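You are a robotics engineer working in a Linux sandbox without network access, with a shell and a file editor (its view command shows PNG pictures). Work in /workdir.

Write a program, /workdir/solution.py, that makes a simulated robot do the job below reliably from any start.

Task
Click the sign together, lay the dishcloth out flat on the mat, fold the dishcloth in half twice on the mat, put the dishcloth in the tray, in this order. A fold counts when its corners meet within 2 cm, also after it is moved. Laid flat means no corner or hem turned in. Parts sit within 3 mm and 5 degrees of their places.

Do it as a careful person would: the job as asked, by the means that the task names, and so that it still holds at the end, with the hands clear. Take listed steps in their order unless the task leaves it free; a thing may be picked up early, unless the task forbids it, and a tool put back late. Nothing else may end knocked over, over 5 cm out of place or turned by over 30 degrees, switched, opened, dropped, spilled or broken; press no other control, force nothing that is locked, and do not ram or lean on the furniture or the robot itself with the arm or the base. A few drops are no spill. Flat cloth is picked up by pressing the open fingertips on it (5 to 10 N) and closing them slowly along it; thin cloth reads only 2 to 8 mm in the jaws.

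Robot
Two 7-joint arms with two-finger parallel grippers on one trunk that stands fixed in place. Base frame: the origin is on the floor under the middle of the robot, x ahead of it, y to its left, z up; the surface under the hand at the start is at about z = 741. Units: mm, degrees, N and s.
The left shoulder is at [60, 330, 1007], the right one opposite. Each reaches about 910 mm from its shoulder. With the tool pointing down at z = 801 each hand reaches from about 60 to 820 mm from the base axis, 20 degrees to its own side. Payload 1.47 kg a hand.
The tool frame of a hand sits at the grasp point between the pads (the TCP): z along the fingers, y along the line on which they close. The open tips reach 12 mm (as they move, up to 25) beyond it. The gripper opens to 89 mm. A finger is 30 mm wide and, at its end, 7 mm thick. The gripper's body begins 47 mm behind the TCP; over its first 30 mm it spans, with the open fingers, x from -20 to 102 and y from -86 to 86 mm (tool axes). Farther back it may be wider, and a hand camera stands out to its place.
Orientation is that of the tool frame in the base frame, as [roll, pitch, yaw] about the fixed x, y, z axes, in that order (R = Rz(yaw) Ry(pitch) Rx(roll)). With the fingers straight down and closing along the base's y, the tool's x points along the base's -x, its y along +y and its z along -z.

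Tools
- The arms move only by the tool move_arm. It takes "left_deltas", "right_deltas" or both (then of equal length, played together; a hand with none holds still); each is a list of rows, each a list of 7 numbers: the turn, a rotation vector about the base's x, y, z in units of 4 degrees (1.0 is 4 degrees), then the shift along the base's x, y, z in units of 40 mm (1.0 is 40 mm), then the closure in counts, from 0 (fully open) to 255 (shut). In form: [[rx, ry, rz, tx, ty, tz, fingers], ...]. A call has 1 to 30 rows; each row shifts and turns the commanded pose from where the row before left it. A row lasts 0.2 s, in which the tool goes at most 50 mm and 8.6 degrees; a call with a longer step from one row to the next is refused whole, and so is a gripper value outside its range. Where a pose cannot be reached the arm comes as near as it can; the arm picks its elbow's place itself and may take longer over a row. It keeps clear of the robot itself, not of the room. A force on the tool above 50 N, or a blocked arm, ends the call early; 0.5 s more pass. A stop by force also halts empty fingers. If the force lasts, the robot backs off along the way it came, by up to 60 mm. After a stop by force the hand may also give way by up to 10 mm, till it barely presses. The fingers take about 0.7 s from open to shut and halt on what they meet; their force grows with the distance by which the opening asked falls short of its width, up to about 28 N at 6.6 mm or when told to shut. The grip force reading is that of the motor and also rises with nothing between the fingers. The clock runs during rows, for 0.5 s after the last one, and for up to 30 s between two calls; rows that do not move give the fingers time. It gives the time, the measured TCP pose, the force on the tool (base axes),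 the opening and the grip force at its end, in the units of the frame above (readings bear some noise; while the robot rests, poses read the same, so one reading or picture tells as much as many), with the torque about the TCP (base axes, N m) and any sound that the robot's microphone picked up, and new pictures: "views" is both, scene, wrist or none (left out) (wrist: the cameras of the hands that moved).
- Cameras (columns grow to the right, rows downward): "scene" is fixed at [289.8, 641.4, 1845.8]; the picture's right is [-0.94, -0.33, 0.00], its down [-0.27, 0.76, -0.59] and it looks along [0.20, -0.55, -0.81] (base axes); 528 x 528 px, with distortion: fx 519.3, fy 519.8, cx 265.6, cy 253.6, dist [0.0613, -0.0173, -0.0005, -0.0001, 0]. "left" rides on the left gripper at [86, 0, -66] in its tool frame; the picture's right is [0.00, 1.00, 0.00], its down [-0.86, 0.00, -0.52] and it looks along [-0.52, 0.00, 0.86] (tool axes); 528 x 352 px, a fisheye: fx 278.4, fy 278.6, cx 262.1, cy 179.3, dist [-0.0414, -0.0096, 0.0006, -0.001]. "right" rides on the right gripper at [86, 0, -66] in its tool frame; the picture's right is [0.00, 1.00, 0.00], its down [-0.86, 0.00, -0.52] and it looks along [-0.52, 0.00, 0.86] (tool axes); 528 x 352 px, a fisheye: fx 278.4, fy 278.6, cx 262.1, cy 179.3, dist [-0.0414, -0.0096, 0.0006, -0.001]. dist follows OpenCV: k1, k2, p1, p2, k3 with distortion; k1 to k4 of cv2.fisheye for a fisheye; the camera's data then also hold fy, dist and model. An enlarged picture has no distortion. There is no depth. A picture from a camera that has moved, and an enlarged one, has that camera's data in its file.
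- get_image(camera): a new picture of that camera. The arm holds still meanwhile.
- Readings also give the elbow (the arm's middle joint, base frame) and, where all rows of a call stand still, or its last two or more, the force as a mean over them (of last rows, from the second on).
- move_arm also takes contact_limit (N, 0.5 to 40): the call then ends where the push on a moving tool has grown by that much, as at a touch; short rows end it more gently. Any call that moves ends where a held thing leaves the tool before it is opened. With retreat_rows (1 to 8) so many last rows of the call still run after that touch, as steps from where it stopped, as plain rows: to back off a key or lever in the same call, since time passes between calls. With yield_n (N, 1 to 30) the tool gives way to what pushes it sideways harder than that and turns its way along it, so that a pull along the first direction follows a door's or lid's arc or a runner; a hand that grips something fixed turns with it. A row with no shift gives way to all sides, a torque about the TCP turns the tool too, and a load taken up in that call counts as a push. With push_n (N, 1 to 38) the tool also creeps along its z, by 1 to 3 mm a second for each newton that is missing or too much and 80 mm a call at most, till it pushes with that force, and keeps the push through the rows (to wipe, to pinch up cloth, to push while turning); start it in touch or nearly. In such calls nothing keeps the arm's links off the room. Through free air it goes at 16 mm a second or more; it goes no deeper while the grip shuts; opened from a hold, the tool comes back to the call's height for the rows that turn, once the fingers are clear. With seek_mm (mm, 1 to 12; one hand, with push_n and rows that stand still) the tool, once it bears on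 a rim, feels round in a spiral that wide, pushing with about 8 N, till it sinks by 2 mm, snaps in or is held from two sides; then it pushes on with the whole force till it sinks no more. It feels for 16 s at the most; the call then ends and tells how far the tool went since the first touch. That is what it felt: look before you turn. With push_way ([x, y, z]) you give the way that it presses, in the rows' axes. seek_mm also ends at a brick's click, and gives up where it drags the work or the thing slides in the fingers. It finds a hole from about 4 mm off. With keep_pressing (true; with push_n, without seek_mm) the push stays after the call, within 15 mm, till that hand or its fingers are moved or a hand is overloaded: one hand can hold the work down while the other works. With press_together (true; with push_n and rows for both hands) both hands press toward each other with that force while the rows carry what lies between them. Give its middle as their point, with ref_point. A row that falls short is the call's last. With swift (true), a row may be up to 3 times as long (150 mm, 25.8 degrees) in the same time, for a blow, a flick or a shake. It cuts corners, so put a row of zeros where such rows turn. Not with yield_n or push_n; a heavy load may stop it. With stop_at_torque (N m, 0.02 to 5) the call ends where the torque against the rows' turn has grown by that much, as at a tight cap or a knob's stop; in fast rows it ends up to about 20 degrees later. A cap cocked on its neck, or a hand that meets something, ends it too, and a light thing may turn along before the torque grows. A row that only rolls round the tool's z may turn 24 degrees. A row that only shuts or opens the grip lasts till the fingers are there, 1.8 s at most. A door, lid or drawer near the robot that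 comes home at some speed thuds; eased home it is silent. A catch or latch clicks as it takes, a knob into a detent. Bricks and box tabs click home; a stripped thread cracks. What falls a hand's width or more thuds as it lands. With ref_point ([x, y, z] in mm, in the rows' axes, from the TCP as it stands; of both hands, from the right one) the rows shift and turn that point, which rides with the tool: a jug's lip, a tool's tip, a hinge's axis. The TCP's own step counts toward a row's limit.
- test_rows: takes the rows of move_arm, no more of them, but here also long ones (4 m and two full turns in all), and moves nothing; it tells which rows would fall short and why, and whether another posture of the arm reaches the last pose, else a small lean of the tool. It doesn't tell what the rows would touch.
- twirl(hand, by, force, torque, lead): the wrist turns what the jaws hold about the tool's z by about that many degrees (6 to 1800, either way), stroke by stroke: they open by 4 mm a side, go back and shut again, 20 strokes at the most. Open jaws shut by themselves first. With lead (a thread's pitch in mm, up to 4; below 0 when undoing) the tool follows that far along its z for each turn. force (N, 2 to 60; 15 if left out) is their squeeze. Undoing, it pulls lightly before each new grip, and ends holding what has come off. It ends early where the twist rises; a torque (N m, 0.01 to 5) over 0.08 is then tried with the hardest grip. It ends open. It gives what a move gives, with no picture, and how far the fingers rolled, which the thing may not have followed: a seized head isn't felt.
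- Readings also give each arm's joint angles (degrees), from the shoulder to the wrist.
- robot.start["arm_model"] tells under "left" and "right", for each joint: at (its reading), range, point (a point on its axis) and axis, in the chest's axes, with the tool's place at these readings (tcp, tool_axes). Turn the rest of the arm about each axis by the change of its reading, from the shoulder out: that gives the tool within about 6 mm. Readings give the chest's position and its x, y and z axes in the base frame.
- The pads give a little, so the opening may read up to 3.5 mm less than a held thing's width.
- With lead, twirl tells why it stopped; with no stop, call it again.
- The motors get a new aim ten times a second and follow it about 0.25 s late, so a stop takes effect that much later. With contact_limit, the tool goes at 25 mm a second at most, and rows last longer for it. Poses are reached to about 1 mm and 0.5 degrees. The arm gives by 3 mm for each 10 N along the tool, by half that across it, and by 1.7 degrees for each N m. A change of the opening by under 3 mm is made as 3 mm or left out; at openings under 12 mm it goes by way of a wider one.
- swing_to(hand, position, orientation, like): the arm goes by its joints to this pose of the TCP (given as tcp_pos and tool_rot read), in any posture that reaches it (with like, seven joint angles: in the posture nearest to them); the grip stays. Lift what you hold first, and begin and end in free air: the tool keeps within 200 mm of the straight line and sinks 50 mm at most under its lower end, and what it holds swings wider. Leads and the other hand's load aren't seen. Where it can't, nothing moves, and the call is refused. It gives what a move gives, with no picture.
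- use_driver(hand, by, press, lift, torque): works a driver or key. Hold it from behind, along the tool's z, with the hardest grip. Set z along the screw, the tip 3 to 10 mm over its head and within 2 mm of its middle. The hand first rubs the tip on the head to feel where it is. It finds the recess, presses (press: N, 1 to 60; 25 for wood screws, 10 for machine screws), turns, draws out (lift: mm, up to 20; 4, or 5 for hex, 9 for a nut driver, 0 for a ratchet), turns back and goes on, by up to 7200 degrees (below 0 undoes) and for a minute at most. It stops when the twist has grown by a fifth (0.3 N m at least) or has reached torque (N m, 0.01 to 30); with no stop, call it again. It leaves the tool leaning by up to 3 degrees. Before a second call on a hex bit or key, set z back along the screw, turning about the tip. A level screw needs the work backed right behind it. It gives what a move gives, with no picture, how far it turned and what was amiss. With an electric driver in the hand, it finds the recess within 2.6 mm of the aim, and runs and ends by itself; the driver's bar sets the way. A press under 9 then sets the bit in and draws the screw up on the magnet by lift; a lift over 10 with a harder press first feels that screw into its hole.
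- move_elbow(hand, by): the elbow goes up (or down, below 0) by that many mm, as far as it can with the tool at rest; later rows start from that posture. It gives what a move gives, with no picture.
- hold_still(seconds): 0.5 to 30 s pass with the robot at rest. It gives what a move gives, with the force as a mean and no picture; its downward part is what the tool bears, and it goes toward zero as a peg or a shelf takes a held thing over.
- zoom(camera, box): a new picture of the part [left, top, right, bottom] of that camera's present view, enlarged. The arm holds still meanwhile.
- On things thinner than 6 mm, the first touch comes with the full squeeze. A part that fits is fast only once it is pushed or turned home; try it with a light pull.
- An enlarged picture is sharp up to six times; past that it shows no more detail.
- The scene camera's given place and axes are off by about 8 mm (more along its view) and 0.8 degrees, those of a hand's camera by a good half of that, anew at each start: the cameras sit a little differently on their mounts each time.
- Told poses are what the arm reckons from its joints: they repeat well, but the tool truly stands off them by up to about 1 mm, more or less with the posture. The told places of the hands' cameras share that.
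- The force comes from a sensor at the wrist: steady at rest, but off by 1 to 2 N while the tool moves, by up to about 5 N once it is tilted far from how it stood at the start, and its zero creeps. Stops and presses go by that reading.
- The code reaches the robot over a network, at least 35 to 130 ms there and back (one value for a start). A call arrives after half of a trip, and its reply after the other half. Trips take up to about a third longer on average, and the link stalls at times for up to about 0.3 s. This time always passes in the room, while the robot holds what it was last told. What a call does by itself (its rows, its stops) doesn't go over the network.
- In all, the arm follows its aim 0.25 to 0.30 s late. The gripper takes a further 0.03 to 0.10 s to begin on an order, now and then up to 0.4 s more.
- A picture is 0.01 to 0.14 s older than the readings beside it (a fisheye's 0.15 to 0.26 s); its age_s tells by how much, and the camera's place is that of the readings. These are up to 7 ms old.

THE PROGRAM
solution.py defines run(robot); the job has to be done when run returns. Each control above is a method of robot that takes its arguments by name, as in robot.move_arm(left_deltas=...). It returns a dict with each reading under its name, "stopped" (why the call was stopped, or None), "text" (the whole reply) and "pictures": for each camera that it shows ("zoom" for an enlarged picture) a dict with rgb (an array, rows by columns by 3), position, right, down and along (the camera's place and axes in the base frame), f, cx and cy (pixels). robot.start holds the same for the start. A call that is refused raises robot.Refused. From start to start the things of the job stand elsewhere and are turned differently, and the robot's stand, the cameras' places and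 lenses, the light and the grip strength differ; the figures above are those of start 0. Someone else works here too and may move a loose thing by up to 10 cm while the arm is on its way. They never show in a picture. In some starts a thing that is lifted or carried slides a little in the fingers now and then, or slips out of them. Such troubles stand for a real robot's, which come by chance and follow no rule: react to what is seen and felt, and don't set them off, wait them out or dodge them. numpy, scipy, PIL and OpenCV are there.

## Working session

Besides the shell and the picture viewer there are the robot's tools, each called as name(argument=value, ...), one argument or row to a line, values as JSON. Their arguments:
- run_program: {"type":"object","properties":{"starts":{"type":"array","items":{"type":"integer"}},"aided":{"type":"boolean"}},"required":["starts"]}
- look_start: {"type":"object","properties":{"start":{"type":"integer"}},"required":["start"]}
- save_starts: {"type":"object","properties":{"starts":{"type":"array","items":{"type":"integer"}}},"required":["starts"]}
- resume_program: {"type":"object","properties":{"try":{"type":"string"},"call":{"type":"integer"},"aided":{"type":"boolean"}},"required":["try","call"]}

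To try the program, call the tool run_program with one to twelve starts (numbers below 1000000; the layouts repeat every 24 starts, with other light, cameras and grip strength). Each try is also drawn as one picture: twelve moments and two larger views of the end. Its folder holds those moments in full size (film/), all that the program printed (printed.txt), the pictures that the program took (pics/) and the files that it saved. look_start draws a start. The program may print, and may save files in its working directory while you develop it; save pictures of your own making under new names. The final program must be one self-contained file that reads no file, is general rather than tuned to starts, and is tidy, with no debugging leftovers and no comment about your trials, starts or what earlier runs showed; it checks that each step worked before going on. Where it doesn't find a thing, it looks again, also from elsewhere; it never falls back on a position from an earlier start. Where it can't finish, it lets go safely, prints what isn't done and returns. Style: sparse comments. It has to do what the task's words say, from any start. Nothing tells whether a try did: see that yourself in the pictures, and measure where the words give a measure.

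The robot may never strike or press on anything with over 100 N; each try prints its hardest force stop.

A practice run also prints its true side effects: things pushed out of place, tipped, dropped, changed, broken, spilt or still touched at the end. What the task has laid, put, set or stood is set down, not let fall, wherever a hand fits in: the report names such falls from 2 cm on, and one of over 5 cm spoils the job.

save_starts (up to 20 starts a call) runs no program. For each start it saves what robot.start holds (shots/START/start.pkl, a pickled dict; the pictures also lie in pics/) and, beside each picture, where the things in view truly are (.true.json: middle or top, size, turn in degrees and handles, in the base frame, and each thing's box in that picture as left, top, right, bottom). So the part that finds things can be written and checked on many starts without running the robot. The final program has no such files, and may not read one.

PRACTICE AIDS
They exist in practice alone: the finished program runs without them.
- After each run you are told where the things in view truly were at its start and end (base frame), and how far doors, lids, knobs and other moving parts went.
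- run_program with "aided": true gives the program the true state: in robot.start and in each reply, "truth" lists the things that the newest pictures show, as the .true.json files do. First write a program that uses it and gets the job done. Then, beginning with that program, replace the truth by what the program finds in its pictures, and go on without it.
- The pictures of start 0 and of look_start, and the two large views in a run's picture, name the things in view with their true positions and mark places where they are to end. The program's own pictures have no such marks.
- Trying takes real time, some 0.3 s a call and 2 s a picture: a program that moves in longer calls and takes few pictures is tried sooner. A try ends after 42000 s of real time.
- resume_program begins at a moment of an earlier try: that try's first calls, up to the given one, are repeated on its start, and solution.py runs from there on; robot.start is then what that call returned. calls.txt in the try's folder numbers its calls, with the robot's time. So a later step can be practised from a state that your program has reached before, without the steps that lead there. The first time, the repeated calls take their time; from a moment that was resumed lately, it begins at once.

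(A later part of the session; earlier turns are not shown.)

```bash
cd /workdir; ls tmp/*.py | tr '\n' ' '; cat src/dbg.py | sed -n 1,154p | cut -c1-220
```

```text
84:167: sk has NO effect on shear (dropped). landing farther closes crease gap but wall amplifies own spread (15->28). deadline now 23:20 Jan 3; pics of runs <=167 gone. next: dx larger
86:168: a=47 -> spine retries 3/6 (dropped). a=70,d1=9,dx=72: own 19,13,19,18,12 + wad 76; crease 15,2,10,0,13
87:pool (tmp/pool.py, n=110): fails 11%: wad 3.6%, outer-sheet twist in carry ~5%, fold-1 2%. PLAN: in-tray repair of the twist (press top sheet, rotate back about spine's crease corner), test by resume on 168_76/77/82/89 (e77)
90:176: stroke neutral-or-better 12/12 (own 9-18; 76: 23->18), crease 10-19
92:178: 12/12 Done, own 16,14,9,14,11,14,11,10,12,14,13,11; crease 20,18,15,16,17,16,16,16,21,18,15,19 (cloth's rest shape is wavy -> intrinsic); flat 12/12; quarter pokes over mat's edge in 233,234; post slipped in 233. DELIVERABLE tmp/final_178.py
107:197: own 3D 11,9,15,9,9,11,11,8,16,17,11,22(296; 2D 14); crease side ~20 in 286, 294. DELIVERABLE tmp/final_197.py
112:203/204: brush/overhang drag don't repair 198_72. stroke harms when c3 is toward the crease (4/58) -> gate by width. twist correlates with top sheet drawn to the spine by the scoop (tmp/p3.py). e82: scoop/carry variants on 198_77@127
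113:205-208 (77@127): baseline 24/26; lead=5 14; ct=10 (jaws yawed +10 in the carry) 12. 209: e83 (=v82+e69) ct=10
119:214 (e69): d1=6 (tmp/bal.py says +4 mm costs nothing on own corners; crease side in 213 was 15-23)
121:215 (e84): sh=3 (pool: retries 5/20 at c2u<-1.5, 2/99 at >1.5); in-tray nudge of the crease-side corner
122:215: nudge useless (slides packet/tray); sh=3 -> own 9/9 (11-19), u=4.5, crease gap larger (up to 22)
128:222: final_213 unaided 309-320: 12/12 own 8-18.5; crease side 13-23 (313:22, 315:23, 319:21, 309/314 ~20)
tmp/an1.py tmp/an2.py tmp/an3.py tmp/ba.py tmp/bake.py tmp/bal.py tmp/bias.py tmp/big.py tmp/c2.py tmp/c3.py tmp/c4.py tmp/c5.py tmp/c6.py tmp/c7.py tmp/c8.py tmp/cal.py tmp/clipstat.py tmp/coll.py tmp/design.py tmp/dims.py tmp/e1.py tmp/e2.py tmp/e3.py tmp/e4.py tmp/e5.py tmp/e6.py tmp/e7.py tmp/ed.py tmp/feet.py tmp/final_144.py tmp/final_161.py tmp/final_165.py tmp/final_178.py tmp/final_194.py tmp/final_197.py tmp/final_213.py tmp/final_pre.py tmp/fish.py tmp/flat.py tmp/fv.py tmp/i_fold_book.py tmp/judge.py tmp/lib.py tmp/mont.py tmp/new_si.py tmp/off.py tmp/own222.py tmp/p.py tmp/p1.py tmp/p147.py tmp/p147b.py tmp/p148.py tmp/p196.py tmp/p197.py tmp/p198.py tmp/p2.py tmp/p3.py tmp/p4.py tmp/p5.py tmp/pinchstat.py tmp/pool.py tmp/rect.py tmp/rect2.py tmp/sol_prev.py tmp/sp.py tmp/sp197.py tmp/strip.py tmp/summ.py tmp/t.py tmp/t132.py tmp/t139.py tmp/t2.py tmp/t242.py tmp/t273.py tmp/t273b.py tmp/t3.py tmp/t4.py tmp/t5.py tmp/t81.py tmp/t_146.py tmp/t_9293.py tmp/t_ang.py tmp/t_book.py tmp/t_cal.py tmp/t_cal10.py tmp/t_cal2.py tmp/t_cal3.py tmp/t_cal4.py tmp/t_cal5.py tmp/t_cal6.py tmp/t_cal7.py tmp/t_cal8.py tmp/t_cal9.py tmp/t_cart.py tmp/t_dbg.py tmp/t_drop.py tmp/t_ex.py tmp/t_ex2.py tmp/t_f2.py tmp/t_f2b.py tmp/t_fA.py tmp/t_fB.py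 tmp/t_ho.py tmp/t_hunt0.py tmp/t_hunt1.py tmp/t_letter.py tmp/t_mc.py tmp/t_mesh.py tmp/t_odd.py tmp/t_out.py tmp/t_p170.py tmp/t_p171.py tmp/t_pm.py tmp/t_pm2.py tmp/t_route.py tmp/t_si.py tmp/t_side.py tmp/t_side2.py tmp/t_stuck.py tmp/t_stuck2.py tmp/t_sw.py tmp/t_swing.py tmp/t_swing2.py tmp/t_tips.py tmp/t_tr.py tmp/t_tr2.py tmp/t_tr3.py tmp/t_tray.py tmp/t_tray2.py tmp/t_up.py tmp/t_way.py tmp/tcov.py tmp/tdet.py tmp/thin.py tmp/tmat.py tmp/tplan.py tmp/tput.py tmp/trec.py tmp/tslide.py tmp/tsur.py tmp/wad.py tmp/z.py tmp/zs.py 
# ======== development only
import pickle, time
np.set_printoptions(precision=2, suppress=True, linewidth=200)
LOG = []; CAP=1300; VERBOSE=False
_call = Rig.call
def _logged(self, control, **a):
    if len(LOG)>CAP: raise Hopeless("call cap")
    r = _call(self, control, **a); LOG.append(r)
    if r.get('stopped') and 'contact_limit' not in a and 'left the tool' not in r['stopped']:
        dbg2('STOP', r['stopped'][:150], *[(s[0], r[s+'_tcp_pos'], r[s+'_tool_rot'], r[s+'_ft_force'], r[s+'_wrist_torque'], np.round(r[s+'_joint angles']).tolist()) for s in ('left','right')])
    return r
Rig.call = _logged
def show(h, tag=''):
    r = h.rig.reading; s = h.side
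    extra = ' / '.join(l for l in r['text'].split('\n') if l and not l.startswith(('left_', 'right_', 'chest', 'time', 'left joints', 'right joints')))
    print(tag, '#%d' % len(LOG), 't', r['time'], s[0], r[s + '_tcp_pos'], r[s + '_tool_rot'], 'F', r[s + '_ft_force'], 'T', r[s + '_wrist_torque'], 'w', r[s + '_gripper_width'], 'q', np.round(r[s + '_joint angles']).asty
def truth(rig, name, say=True):
    for r in LOG[::-1] + [rig.robot.start]:
        t = [t for t in r.get('truth') or [] if t['name'] == name]
        if t:
            if say: print('  T', name, [(k.get('centre', k.get('top')), k.get('yaw'), k.get('tilt'), k.get('foot_top_z')) for k in t])
            return t
def dzoom(h, P, size):
    p, R = h.p, h.R
    Q = np.array([[0, 1, 0], [-.8567, 0, -.5158], [-.5158, 0, .8567]]) @ (R.T @ (P - p) - [86, 0, -66])
    r = np.hypot(Q[0], Q[1]) + 1e-9; th = np.arctan2(r, Q[2]); d = th * (1 - .0414 * th ** 2)
    u = 278 * d * Q[:2] / r + [264, 176]; hw = min(174, size / 2 / norm(Q) * 278); u = np.clip(u, hw, [528 - hw, 352 - hw])
    return h.rig.call('zoom', camera=h.side, box=[int(u[0] - hw), int(u[1] - hw), int(u[0] + hw), int(u[1] + hw)])['pictures']['zoom']
def dlook(P, yaw, elev, dist):
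    R = tool(yaw, 90 - elev + 31)
    return np.array(P) - R @ [-.5158, 0, .8567] * dist - R @ [86, 0, -66], R
def nextcfg():
    import fcntl; lock=open('/workdir/dev/lock','w'); fcntl.flock(lock,fcntl.LOCK_EX)
    L = open('/workdir/dev/cfgs.txt').read().strip().split('\n'); open('/workdir/dev/cfgs.txt', 'w').write('\n'.join(L[1:]) + '\n'); print('CFG', L[0]); return eval('dict(%s)' % L[0])
def true_part(t):
    cls={'sign foot':Foot,'sign post':Post,'card frame':Frame,'offer card':Card,'header clip':Clip}[t['name']]
    R=turn(Z,t['yaw'])
    if cls is Post and t['tilt']>45: R=R@turn(Y,90)
    if cls is Card: R=R@turn(X,-t['tilt'])
    q=cls(np.zeros(3),R); q.place(np.array(t['centre'],float)-R[:,2]*q.height/2,R)
    if cls in (Foot,Frame) and q.p[2]<745: q.place(at(q.p,TABLE),R)
    return q
def true_scene(rig,T):
    M=np.array(T['mat'][0]['top']); F=at(M+[225,100,0],740)
    rig.parts=[Foot(F,turn(Z,-90))]+[true_part(t) for n in ('sign post','card frame','offer card','header clip') for t in T[n]]
    c=T['offer card'][0]; rig.fixtures['block']=[Box(at(np.array(c['centre'])-heading(c['yaw']+90)*1.5,TABLE+10),turn(Z,c['yaw']),(76,28,20))]
    t=T['show tray'][0]; rig.tray=Box(at(t['top'],772),turn(Z,t['yaw']+90),(412,280,64)); rig.fixtures['tray']=walls(rig.tray)
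    t=T['leaflet'][0] if 'leaflet' in T else dict(centre=F+[185,30,0],yaw=-90)
    c=np.array(t['centre'],float); R=turn(Z,t['yaw'])
    rig.fixtures['leaflet']=[Box(at(c,873)+R@[0,s*46,0],R@turn(X,s*19),(420,10,282)) for s in (1,-1)]
    return M
_measure=measure; SHOTS=[]; KEEP=False; KEEP_HUNT=True; MUTE=None
def measure(rig,part,views,*a,**k):
    p0,R0=part.centre,part.R; before=part.pose; s=_measure(rig,part,views,*a,**k)
    if KEEP: pickle.dump(dict(name=part.name,before=before,after=part.pose,held=bool(part.holder),a=a,k=k,screens=[(b.centre,b.R,b.half*2) for b in screens(rig,part)],views=[({**v.picture,'rgb':cv2.imencode('.png',v.pict
    if MUTE is not None: MUTE.append(s)
    else: (dbg if s<.62 or norm(part.centre-p0)>3.5 else dbg2)('  meas m%d'%len(SHOTS),part.name,'sup %.2f'%s,part.centre.round(1),'d',(part.centre-p0).round(1),turn_between(R0,part.R).round(1))
    for v in views:
        im=(255*(v.rgb/255)**.7).astype(np.uint8); pts=np.vstack([outline(v,placed(m.look()[0],*m.pose),screens(rig,m),2)[0] for m in rig.parts if m.stands_on(part)])
        for u in v.project(pts): cv2.circle(im,tuple((u*8).round().astype(int).tolist()),11,(0,255,0),-1,shift=3)
        cv2.putText(im,'%d %s %.2f'%(len(LOG),part.name,s),(5,30),0,1,(255,0,255),2); cv2.imwrite('m%03d.jpg'%len(SHOTS),im[...,::-1]); SHOTS.append(0)
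    return s
def all_truth(rig):
    T={}
    for r in [rig.robot.start]+LOG:
        for t in r.get('truth') or []: T.setdefault(t['name'],{})[tuple(np.round(np.array(t.get('centre',t.get('top')))/30)) if 'post' in t['name'] else 0]=t
    return {k:list(v.values()) for k,v in T.items()}

def dbg2(*a): print('#%d'%len(LOG),*a,file=open('log.txt','a'))
def dbg(*a): dbg2(*a); QUIET or print('#%d'%len(LOG),*a)
QUIET=True
def _failed(self,*a):
    import traceback; dbg2('FAILED',*a,'<',' '.join(f.name for f in traceback.extract_stack()[-2:-7:-1])); Exception.__init__(self,*a)
Failed.__init__=_failed
_rec=recognise
def recognise(rig,part,eye):
    global MUTE
    MUTE=[]; ok=_rec(rig,part,eye); (dbg2 if ok else dbg)(' rec m%d'%len(SHOTS),part.name,ok,np.round(MUTE,2),part.centre.round()); MUTE=None
    return ok
def corners_true(rig,fresh=False):
    if fresh: rig.call('get_image',camera='scene')
    t=truth(rig,'dishcloth',False)
    return np.array(t[0]['own_corners'])[ORDER or [0,1,2,3]] if t else np.zeros((4,3))
def spread(C): return max(norm(a-c) for a in C for c in C)
def fmt(a): return str(np.round(a).astype(int).tolist()).replace(' ','')
ORDER=[]
def report(rig,cloth,tag):
    C=corners_true(rig,True); M=rig.mat[0]; head='%s m%.2f a%.2f yaw %.0f'%(tag,cloth.match,cloth.area/cloth.size.prod(),cloth.yaw)
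    if not C.any(): return dbg(head)
    dbg2(tag,fmt(C-M))
    if tag in ('open','cover'):
        C0=np.array(truth(rig,'dishcloth',False)[0]['own_corners']); ORDER[:]=[int(((C0-C0.mean(0))@d).argmax()) for d in ((-1,-1,0),(-1,1,0),(1,1,0),(1,-1,0))]
        err=max(min(norm(c[:2]-k[:2]) for k in cloth.corners) for c in C)
        return dbg(head,'at',fmt((cloth.p-M)[:2]),'warp %.0f err %.0f'%(cloth.warp,err),'w',fmt(cloth.widths))
    v=cloth.R[:,0]*np.sign(cloth.R[1,0]); u=np.cross(v,Z)*CFG['way']
    if tag=='strip': dbg('shear',fmt([(cloth.edge(0,s,45,15)-cloth.edge(0,s,-45,15))*141/90 for s in (1,-1)]))
    if tag=='strip': return dbg(head,'B-T left,right',fmt((C[0]-C[1])@np.array([u,v]).T),fmt((C[3]-C[2])@np.array([u,v]).T))
    dbg(head,fmt((C[[0,2,3]]-C[1])@np.array([u,v,Z]).T),'SPREAD %.0f'%spread(C))
def hung(rig,tag,u):
    C=corners_true(rig,True); w=[float(h.width) for h in rig.hands if h.opening==0]
    if not C.any(): return dbg(tag,w)
    if spread(C)>200: return dbg(tag,fmt((C[0]-C[1])@np.array([u,-Z]).T),fmt((C[3]-C[2])@np.array([u,-Z]).T),w)
    u=u*np.sign((truth(rig,'dishcloth',False)[0]['centre']-C.mean(0))@u); dbg(tag,fmt((C[[0,2,3]]-C[1])@np.array([u,-Z]).T),'S%.0f'%spread(C),w)
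def recall(robot):
    p=[t for t in robot.start['truth'] if t['name']=='dishcloth'][0]['centre']
    for n in range(24):
        for f in __import__('glob').glob('/workdir/shots/%d/pics/*.true.json'%n):
            j=__import__('json').load(open(f)); j=j if isinstance(j,list) else next(v for v in j.values() if isinstance(v,list))
            if any(t['name']=='dishcloth' and norm(np.subtract(t['centre'],p))<2.5 for t in j):
                rig=restore(robot,sorted(__import__('glob').glob('/workdir/states/%d.pkl'%(72+n)))[0]); fake_sign(rig); rig.layout=72+n; return rig
def keep(rig,name='state.pkl'):
    pickle.dump(dict(tray=(rig.tray.centre,rig.tray.R,rig.tray.half*2),mat=rig.mat,low=rig.low,high=rig.high,fixtures={k:[(b.centre,b.R,b.half*2) for b in v] for k,v in rig.fixtures.items()},parts=[(q.name,q.pose) for q 
def restore(robot,path):
    st=pickle.load(open(path,'rb')); rig=Rig(robot); rig.mat,rig.low,rig.high=st['mat'],st['low'],st['high']
    rig.fixtures={k:[Box(*b) for b in v] for k,v in st['fixtures'].items()}
    if len(rig.fixtures['tray'])==1: rig.tray=rig.fixtures['tray'][0]
    else: rig.tray=Box(*st['tray'])
    rig.fixtures['tray']=walls(rig.tray)
    rig.parts=[{'foot':Foot,'post':Post,'frame':Frame,'card':Card,'clip':Clip}[n](*pose) for n,pose in st['parts']]
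    for h,m in zip(rig.hands,st['mounts']): h.eye.mount,h.eye.landmark=m,at(rig.parts[0].p,TABLE)
    for h,o,k in zip(rig.hands,st.get('offsets',()),st.get('marks',())): h.offsets,h.eye.landmark=o,k; h.aim_p,h.aim_R=h.p,h.R
    return rig
def fake_sign(rig):
    f=rig.all(Foot)[0]; rig.fixtures['sign']=[Box(f.p+Z*85,f.R,(96,22,170))]
CFG=dict(tb=30,rl=130,ra=30,ti=115,ts=(90,-90),tw=[(0,0),(20,140),(35,100),(110,10)],orun=8,sk=0,a=70,up=1,Hs=130,ln=-22,film=0,snap=0,hd=0,iron=8,w0=45,pn=6,bite=25,sh=5,zb=7,d1=10,pull=0,way=-1,H=105,dx=72,gx=65,px=530
def peek(rig,tag,zoom=None):
    C=corners_true(rig,True); dbg(tag,fmt(C-rig.mat[0]),'spread %.0f'%spread(C) if spread(C)<100 else '')
    return C
def shot(rig,tag):
    if not CFG['pics']: return
    peek(rig,tag); pic=LOG[-1]['pictures']['scene']; v=View(pic,Z,np.eye(3),0); u=v.project(at(rig.mat[0],800)); u=np.clip(u,110,418)
    rig.call('zoom',camera='scene',box=[int(k) for k in (*(u-110),*(u+110))])
def trace(rig,tag,way,second):
    if second or not CFG['trace']: return
    C=corners_true(rig,True); a,b=rig.left.p,rig.right.p; u=unit(at(a-b,0)); d=(C-(a+b)/2)@u
    dbg2(tag,'hem %.1f'%d.mean(),fmt(d)); CFG.setdefault('hems',[]).append(round(d.mean(),1))
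def scene_box(rig,P,hw):
    pic=[r for r in LOG if 'scene' in (r.get('pictures') or {})][-1]['pictures']['scene']; u=np.clip(View(pic,Z,np.eye(3),0).project(P),hw,528-hw)
    return [int(k) for k in (*(u-hw),*(u+hw))]
def laid(rig,tag,u,v):
    C=corners_true(rig,True)
    if not C.any(): return dbg(tag)
    dbg(tag,fmt((C[[0,2,3]]-C[1])@np.array([u,v,Z]).T),'y%.0f'%(C[1]-rig.mat[0])[1])
def QUIETLY(f,*a):
    global QUIET
    q,QUIET=QUIET,True; f(*a); QUIET=q
def sign_report(rig):
    T=rig.call('get_image',camera='scene').get('truth') or []
    f=[t for t in T if t['name']=='sign foot']
    if f: dbg('SIGN',*[t['name'].split()[-1]+fmt(np.subtract(t['centre'],at(f[0]['centre'],0))) for t in T if t['name'] in ('sign post','card frame','offer card','header clip')])
def where(rig,tag):
    C=corners_true(rig,True); dbg2(tag,fmt(C),fmt(rig.right.p),'%.0f'%bearing(rig.right.R[:,1]),fmt(rig.right.force))
    if CFG.get('st'): rig.call('get_image',camera='right')
```

```bash
cd /workdir; cat dev/e69.py; cat dev/cfgs.txt; cat tmp/rect.py; cat tmp/c6.py; cat mk.sh fin.sh
```

```text
def run(robot):
    global QUIET; c=CFG; QUIET=True
    rig=recall(robot); keep(rig); rig.left_to_do=collections.defaultdict(int,{"putting the cloth in the tray":0})
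    line=[l for l in open('/workdir/dev/cfgs.txt') if l.startswith(('%d '%rig.layout,'* '))][0].split(' ',1)[1].strip(); dbg2('CFG',line)
    c.update(eval('dict(%s)'%line))
    try: do_cloth(rig)
    except (Failed,Hopeless) as why: print('FAILED',why); peek(rig,'end')
219_start82 tb=30
from lib import *
import sys
run=sys.argv[1]; ims=[]
for d in sorted(glob.glob('/workdir/runs/%s_start*'%run)):
    fs=sorted(glob.glob(d+'/pics/*right.png'))[-2:]
    best=None
    for f in fs:
        v=picview(f,np.zeros(6)); c=shades(v); m=largest(cv2.morphologyEx(np.uint8(c[...,0]>0.3),cv2.MORPH_CLOSE,np.ones((25,25)))&(np.abs(np.indices(v.size).T[...,0]-264)<130)&(np.indices(v.size).T[...,1]<250))
        px=np.argwhere(m)[:,::-1].mean(0); s=norm(px-v.middle)
        if best is None or s<best[0]: best=s,v,v.onto(np.argwhere(m)[:,::-1],752)
    _,v,P=best; c=P.mean(0); S=2.5
    xs,ys=np.meshgrid(c[0]+100-np.arange(200*S)/S,c[1]+135-np.arange(100*S)/S,indexing='ij')
    im=cv2.remap(v.rgb,np.float32(v.project(np.dstack([xs,ys,xs*0+755]))),None,cv2.INTER_CUBIC).clip(0,255).astype(np.uint8).copy()
    cv2.line(im,(10,485),(10+int(20*S),485),(0,0,255),3); cv2.putText(im,d[-3:],(5,20),0,.7,(255,0,255),2); ims.append(im)
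save('a.png',ims,6,1500)
import sys,glob
for d in sorted(glob.glob('/workdir/runs/%s_start*'%sys.argv[1])):
    L=[l.split()[1:] for l in open(d+'/log.txt')]
    g=lambda k:[w for w in L if w and w[0]==k]
    def t(f):
        try: return f()
        except (IndexError,ValueError,SyntaxError): return '-'
    Q=[w for w in g('quarter') if 'SPREAD' in w]; T=[w for w in g('tray') if 'SPREAD' in w]
    print(d.split('start')[-1],t(lambda:g('far')[-1][1][0]),'p'+t(lambda:g('top')[-1][1]),' '.join('%s/%s'%(w[1],w[2]) for w in g('scoop')),'Q',t(lambda:str(eval(Q[0][-3])[1:]).replace(' ','')),t(lambda:g('brushed')[0][2]),'N',t(lambda:str(eval(g('snug')[0][1])[1:]).replace(' ','')),t(lambda:g('snug')[0][2]),t(lambda:Q[1][-3]),t(lambda:Q[1][-1]),'S',t(lambda:g('s')[-1][1]),'T',t(lambda:T[0][-3]),t(lambda:T[0][-1]),t(lambda:T[-1][-1]),'w',*[w[1] for w in g('width')])
#!/bin/bash
cd /workdir; cat src/[a-z]_*.py src/dbg.py dev/$1.py > solution.py
#!/bin/bash
# final build: src without dbg lines, CFG inlined
cd /workdir; python3 - <<'P'
import glob,re
s=''.join(open(f).read() for f in sorted(glob.glob('src/[a-z]_*.py')))
s=''.join(l for l in s.splitlines(True) if not l.rstrip().endswith('#dbg'))
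CFG=eval(re.search(r"CFG=(dict\(.*\))",open('src/dbg.py').read())[1])
s=re.sub(r"CFG\['(\w+)'\]",lambda m:repr(CFG[m[1]]),s)
open('solution.py','w').write(s)
P
python3 -m pyflakes solution.py 2>/dev/null; grep -nE "dbg|CFG|report\(" solution.py
```

```bash
cd /workdir; cmp solution.py tmp/final_213.py && echo "solution = final_213"; diff -rq src tmp/src_213; ls runs | tail -3
```

```text
solution = final_213
Files src/dbg.py and tmp/src_213/dbg.py differ
222_start318
222_start319
222_start320
```

```bash
cd /workdir; for r in 209 212 215; do echo == $r; python3 tmp/c6.py $r | sed -E 's/ N - -//' | cut -c1-230; done
```

```text
== 209
72 r p0 7.1/3.7 4.4/2.4 6.5/3.1 Q [[2,7,0],[13,0,12]] y205 [[0,-3,-2],[2,7,0],[9,0,9]] 15 S [[0,-2,-2],[1,4,1],[-12,-22,5]] T [[-2,-6,-8],[-3,0,2],[-26,-32,-1]] 41 41 w 148.3
76 r p4 7.3/6.3 6.3/2.6 3.3/3.3 Q [[-3,2,1],[6,12,3]] y181 [[0,-3,-2],[-2,2,1],[-3,6,3]] 11 S [[-1,-3,-2],[-3,2,1],[-10,-3,3]] T [[-1,-3,-3],[0,-2,2],[-5,-4,7]] 11 11 w 145.9
77 r p0 7.5/6.1 6.5/3.1 Q [[-3,-4,0],[3,6,6]] y199 [[1,-5,-2],[-3,-3,0],[-5,1,6]] 12 S [[1,-5,-2],[-4,-8,1],[-7,-7,7]] T [[-2,-6,-1],[-7,-14,3],[-8,-9,6]] 16 16 w 147.5
78 l p0 6.0/5.6 3.2/3.2 Q [[-3,5,2],[0,3,10]] y207 [[1,-5,-1],[-2,5,2],[-4,1,9]] 12 S [[1,-5,-2],[-3,-1,0],[-5,-6,8]] T [[-1,-4,-1],[4,-4,2],[2,-4,10]] 11 11 w 139.7
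79 r p37 8.1/6.3 3.3/3.3 Q [[-2,4,1],[8,11,12]] y183 [[-2,-3,-1],[-2,4,1],[-3,4,11]] 14 S [[-2,-3,-1],[-1,2,1],[-5,-3,13]] T [[-3,-6,-1],[-1,-1,2],[-5,-3,14]] 16 16 w 136.4
80 r p0 7.2/6.4 3.2/3.2 Q [[-3,4,2],[4,11,8]] y193 [[0,-5,-1],[-4,4,2],[-4,5,8]] 14 S [[0,-5,-2],[-3,1,1],[-6,0,7]] T [[-3,-8,-1],[-4,1,1],[-6,2,11]] 16 16 w 139.8
82 r p1 8.7/6.0 6.3/3.3 Q [[0,9,1],[11,9,15]] y224 [[0,-4,-2],[0,9,1],[1,5,9]] 14 S [[0,-4,-2],[1,9,1],[-6,-1,9]] T [[-4,-11,-1],[-4,9,10],[-13,-6,12]] 23 23 w 141.9
85 r p28 8.1/6.0 3.6/3.6 Q [[0,3,2],[6,11,6]] y186 [[0,-4,-1],[-1,4,2],[-4,4,6]] 12 S [[-1,-4,-1],[-1,3,2],[-4,1,5]] T [[-4,-5,-1],[5,0,2],[0,-1,10]] 12 12 w 138.7
86 r p0 7.8/4.7 3.7/3.1 Q [[-2,11,1],[5,37,3]] y190 [[-1,-2,-1],[-2,11,1],[4,37,4]] 40 S [[-2,-1,-1],[-1,11,1],[10,36,4]] T [[-3,-5,-2],[3,14,-1],[9,37,13]] 46 46 w 133.7
89 l p7 8.4/6.8 7.1/3.7 Q [[-1,5,1],[5,5,11]] y201 [[0,-4,-2],[-1,5,1],[-1,1,9]] 12 S [[-1,-3,-2],[-1,1,1],[-2,-4,10]] T [[-2,-5,-2],[0,-3,2],[-4,-8,10]] 13 13 w 135.9
94 r p6 8.2/6.2 6.6/2.7 Q [[0,-1,2],[10,10,9]] y184 [[0,-6,-1],[1,-1,2],[1,4,6]] 12 S [[0,-5,-1],[0,-4,2],[-5,-8,5]] T [[-1,-8,-2],[2,-6,1],[-4,-7,9]] 12 12 w 134.6
95 r p4 8.4/6.8 3.7/3.7 Q [[-1,-1,2],[8,5,8]] y188 [[0,-5,-1],[-1,0,2],[2,1,7]] 10 S [[-1,-6,-1],[-1,-1,2],[1,-2,8]] T [[-1,-3,-6],[3,-2,1],[1,-2,4]] 10 10 w 132.5
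== 212
72 r p0 8.5/6.5 3.7/3.1 Q [[4,3,0],[12,-3,14]] y198 N [[5,3,1],[13,-4,14]] y206 [[1,-4,-2],[5,3,1],[7,-2,9]] 13 S [[-1,-3,-2],[3,1,0],[0,-7,9]] T [[-2,-6,-5],[3,-2,1],[-3,-6,8]] 13 13 w 144.9
74 r p60 6.4/5.3 3.7/3.7 Q [[2,6,1],[5,2,15]] y211 N [[3,6,1],[6,2,14]] y217 [[-1,-4,-1],[2,6,1],[0,0,13]] 15 S [[-1,-4,-1],[2,4,1],[0,-2,13]] T [[-2,-4,-3],[7,-1,1],[6,-4,13]] 18 18 w 135.1
75 r p36 7.9/6.3 4.3/4.0 Q [[2,2,2],[8,10,12]] y186 N [[2,2,2],[8,9,12]] y195 [[0,-4,-1],[2,2,1],[-1,3,12]] 15 S [[-1,-4,-1],[2,2,1],[-1,2,12]] T [[-3,-4,-5],[5,-1,1],[1,0,5]] 11 11 w 137.0
76 r p4 6.3/4.3 3.6/3.3 Q [[-4,-5,0],[2,2,5]] y176 N [[-3,-4,0],[3,2,5]] y181 [[1,-2,-2],[-3,-4,0],[-3,-2,3]] 6 S [[0,-1,-2],[-4,-3,0],[-6,-5,3]] T [[-2,-3,-1],[-3,-7,2],[-7,-7,6]] 12 12 w 147.3
77 r p0 7.1/6.5 3.1/2.7 Q [[0,0,2],[2,-4,10]] y195 N [[0,0,2],[2,-5,11]] y204 [[-1,-7,-1],[0,0,2],[2,-3,10]] 12 S [[-1,-6,-1],[1,-4,2],[-2,-10,10]] T [[-2,-6,-6],[2,-7,0],[-3,-9,6]] 13 13 w 143.0
80 r p0 8.0/6.4 3.6/3.2 Q [[-1,1,2],[7,10,10]] y194 N [[-1,1,2],[8,10,10]] y201 [[1,-7,-1],[-1,2,2],[-5,3,7]] 14 S [[0,-7,-1],[-2,1,2],[-8,-1,7]] T [[-3,-8,-4],[0,1,1],[-5,-2,6]] 12 12 w 141.1
82 r p2 6.0/5.7 3.9/3.6 Q [[0,6,1],[4,7,13]] y194 N [[1,6,1],[5,7,13]] y199 [[-2,-5,-1],[1,6,1],[-2,2,13]] 16 S [[-2,-5,-1],[2,1,1],[-1,-4,13]] T [[-3,-4,-2],[6,-1,2],[3,-5,13]] 16 16 w 132.2
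83 l p8 6.5/5.6 4.3/4.0 Q [[2,4,1],[8,-5,20]] y219 N [[2,4,1],[8,-6,20]] y228 [[-2,-2,-1],[2,6,1],[4,1,12]] 14 S [[-1,-2,-1],[2,4,1],[4,-2,13]] T [[-2,-2,-4],[7,0,1],[5,-8,13]] 19 19 w 132.8
86 r p2 8.1/4.7 3.1/3.1 Q [[-2,5,1],[2,2,9]] y191 N [[-2,5,1],[2,2,9]] y192 [[-2,-4,-1],[-2,5,1],[-4,-1,8]] 10 S [[-1,-3,-1],[-2,4,1],[-5,-2,9]] T [[-2,-5,-1],[0,0,2],[-6,-3,12]] 14 14 w 133.6
91 l p59 6.5/5.7 4.6/4.2 Q [[0,5,1],[5,6,12]] y206 N [[1,5,1],[6,5,12]] y214 [[-2,-4,-1],[0,5,1],[0,2,10]] 13 S [[-2,-4,-1],[0,1,1],[-1,-1,11]] T [[-3,-5,-3],[-2,-2,1],[-3,-1,8]] 12 12 w 133.0
94 r p5 7.0/3.9 5.9/3.1 Q [[9,3,4],[16,-10,13]] y198 N [[8,2,1],[14,-10,12]] y203 [[1,-5,-2],[8,2,1],[12,-8,8]] 16 S [[1,-5,-2],[7,-2,1],[10,-12,8]] T [[-1,-5,-7],[8,-2,0],[7,-7,8]] 17 17 w 133.7
95 r p5 8.7/6.8 4.0/3.7 Q [[-3,0,2],[6,10,10]] y177 N [[-2,0,2],[6,8,10]] y187 [[0,-7,-1],[-3,0,2],[-3,2,8]] 13 S [[0,-6,-2],[-2,-2,0],[-4,-2,8]] T [[0,-4,-2],[3,-4,2],[1,-3,10]] 12 12 w 133.5
== 215
72 r p0 8.2/6.1 6.1/3.1 Q [[8,2,1],[16,-4,13]] y199 [[1,-4,-2],[8,1,1],[4,-4,9]] 11 S [[1,-4,-2],[7,0,1],[4,-6,9]] T [[-2,-4,-6],[8,-1,-1],[2,-4,4]] 11 11 w
74 r p60 6.4/6.0 3.7/3.2 Q [[6,9,1],[9,9,9]] y216 [[1,-4,-1],[7,8,1],[4,4,10]] 14 S [[1,-4,-2],[7,6,0],[5,2,9]] T [[-2,-7,-1],[5,3,2],[2,3,14]] 18 18 w
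76 r p4 6.9/5.9 2.6/2.6 3.6/3.6 Q [[0,6,1],[6,12,6]] y177 [[0,-2,-2],[1,5,1],[-3,5,6]] 11 S [[0,-2,-2],[0,3,1],[-8,-1,6]] T [[-2,-1,-2],[1,0,1],[-6,-3,10]] 13 7 w
77 r p0 6.5/4.8 3.1/2.7 Q [[1,0,2],[5,-4,9]] y196 [[1,-6,-1],[2,1,2],[2,-5,9]] 10 S [[0,-6,-1],[2,-4,2],[1,-10,9]] T [[-2,-7,-2],[0,-7,2],[-2,-7,8]] 11 9 w
79 r p38 8.7/6.9 4.5/3.9 Q [[8,4,2],[16,11,11]] y183 [[-2,-3,-1],[7,5,1],[5,6,10]] 16 S [[-2,-2,-1],[8,4,1],[4,2,10]] T [[-3,-2,-5],[7,1,1],[2,-1,8]] 14 16 w
80 r p0 8.0/6.0 4.4/4.0 Q [[1,4,1],[6,9,9]] y195 [[0,-5,-1],[2,4,1],[-2,4,9]] 13 S [[0,-5,-1],[3,3,1],[-2,0,10]] T [[-3,-6,-2],[7,1,2],[1,-6,12]] 15 14 w
82 r p1 8.4/6.3 3.9/3.9 Q [[4,7,1],[8,9,13]] y194 [[0,-5,-1],[4,7,1],[1,2,13]] 16 S [[-2,-4,-1],[4,4,1],[-1,-2,13]] T [[-4,-4,-5],[7,2,1],[1,-6,13]] 19 21 w
85 r p29 8.5/6.0 4.4/4.0 Q [[9,7,1],[11,6,10]] y182 [[-2,-6,-1],[9,6,1],[6,1,10]] 16 S [[-3,-5,-1],[8,5,1],[5,-1,11]] T [[-2,-3,-2],[11,0,2],[6,-4,10]] 15 19 w
86 r p0 6.5/5.6 4.0/3.7 Q [[2,7,1],[8,12,9]] y189 [[-2,-3,-1],[1,6,1],[-4,4,9]] 13 S [[-2,-4,-1],[2,5,1],[-3,1,9]] T [[-3,-4,-1],[6,2,3],[-1,-1,11]] 13 13 w
```

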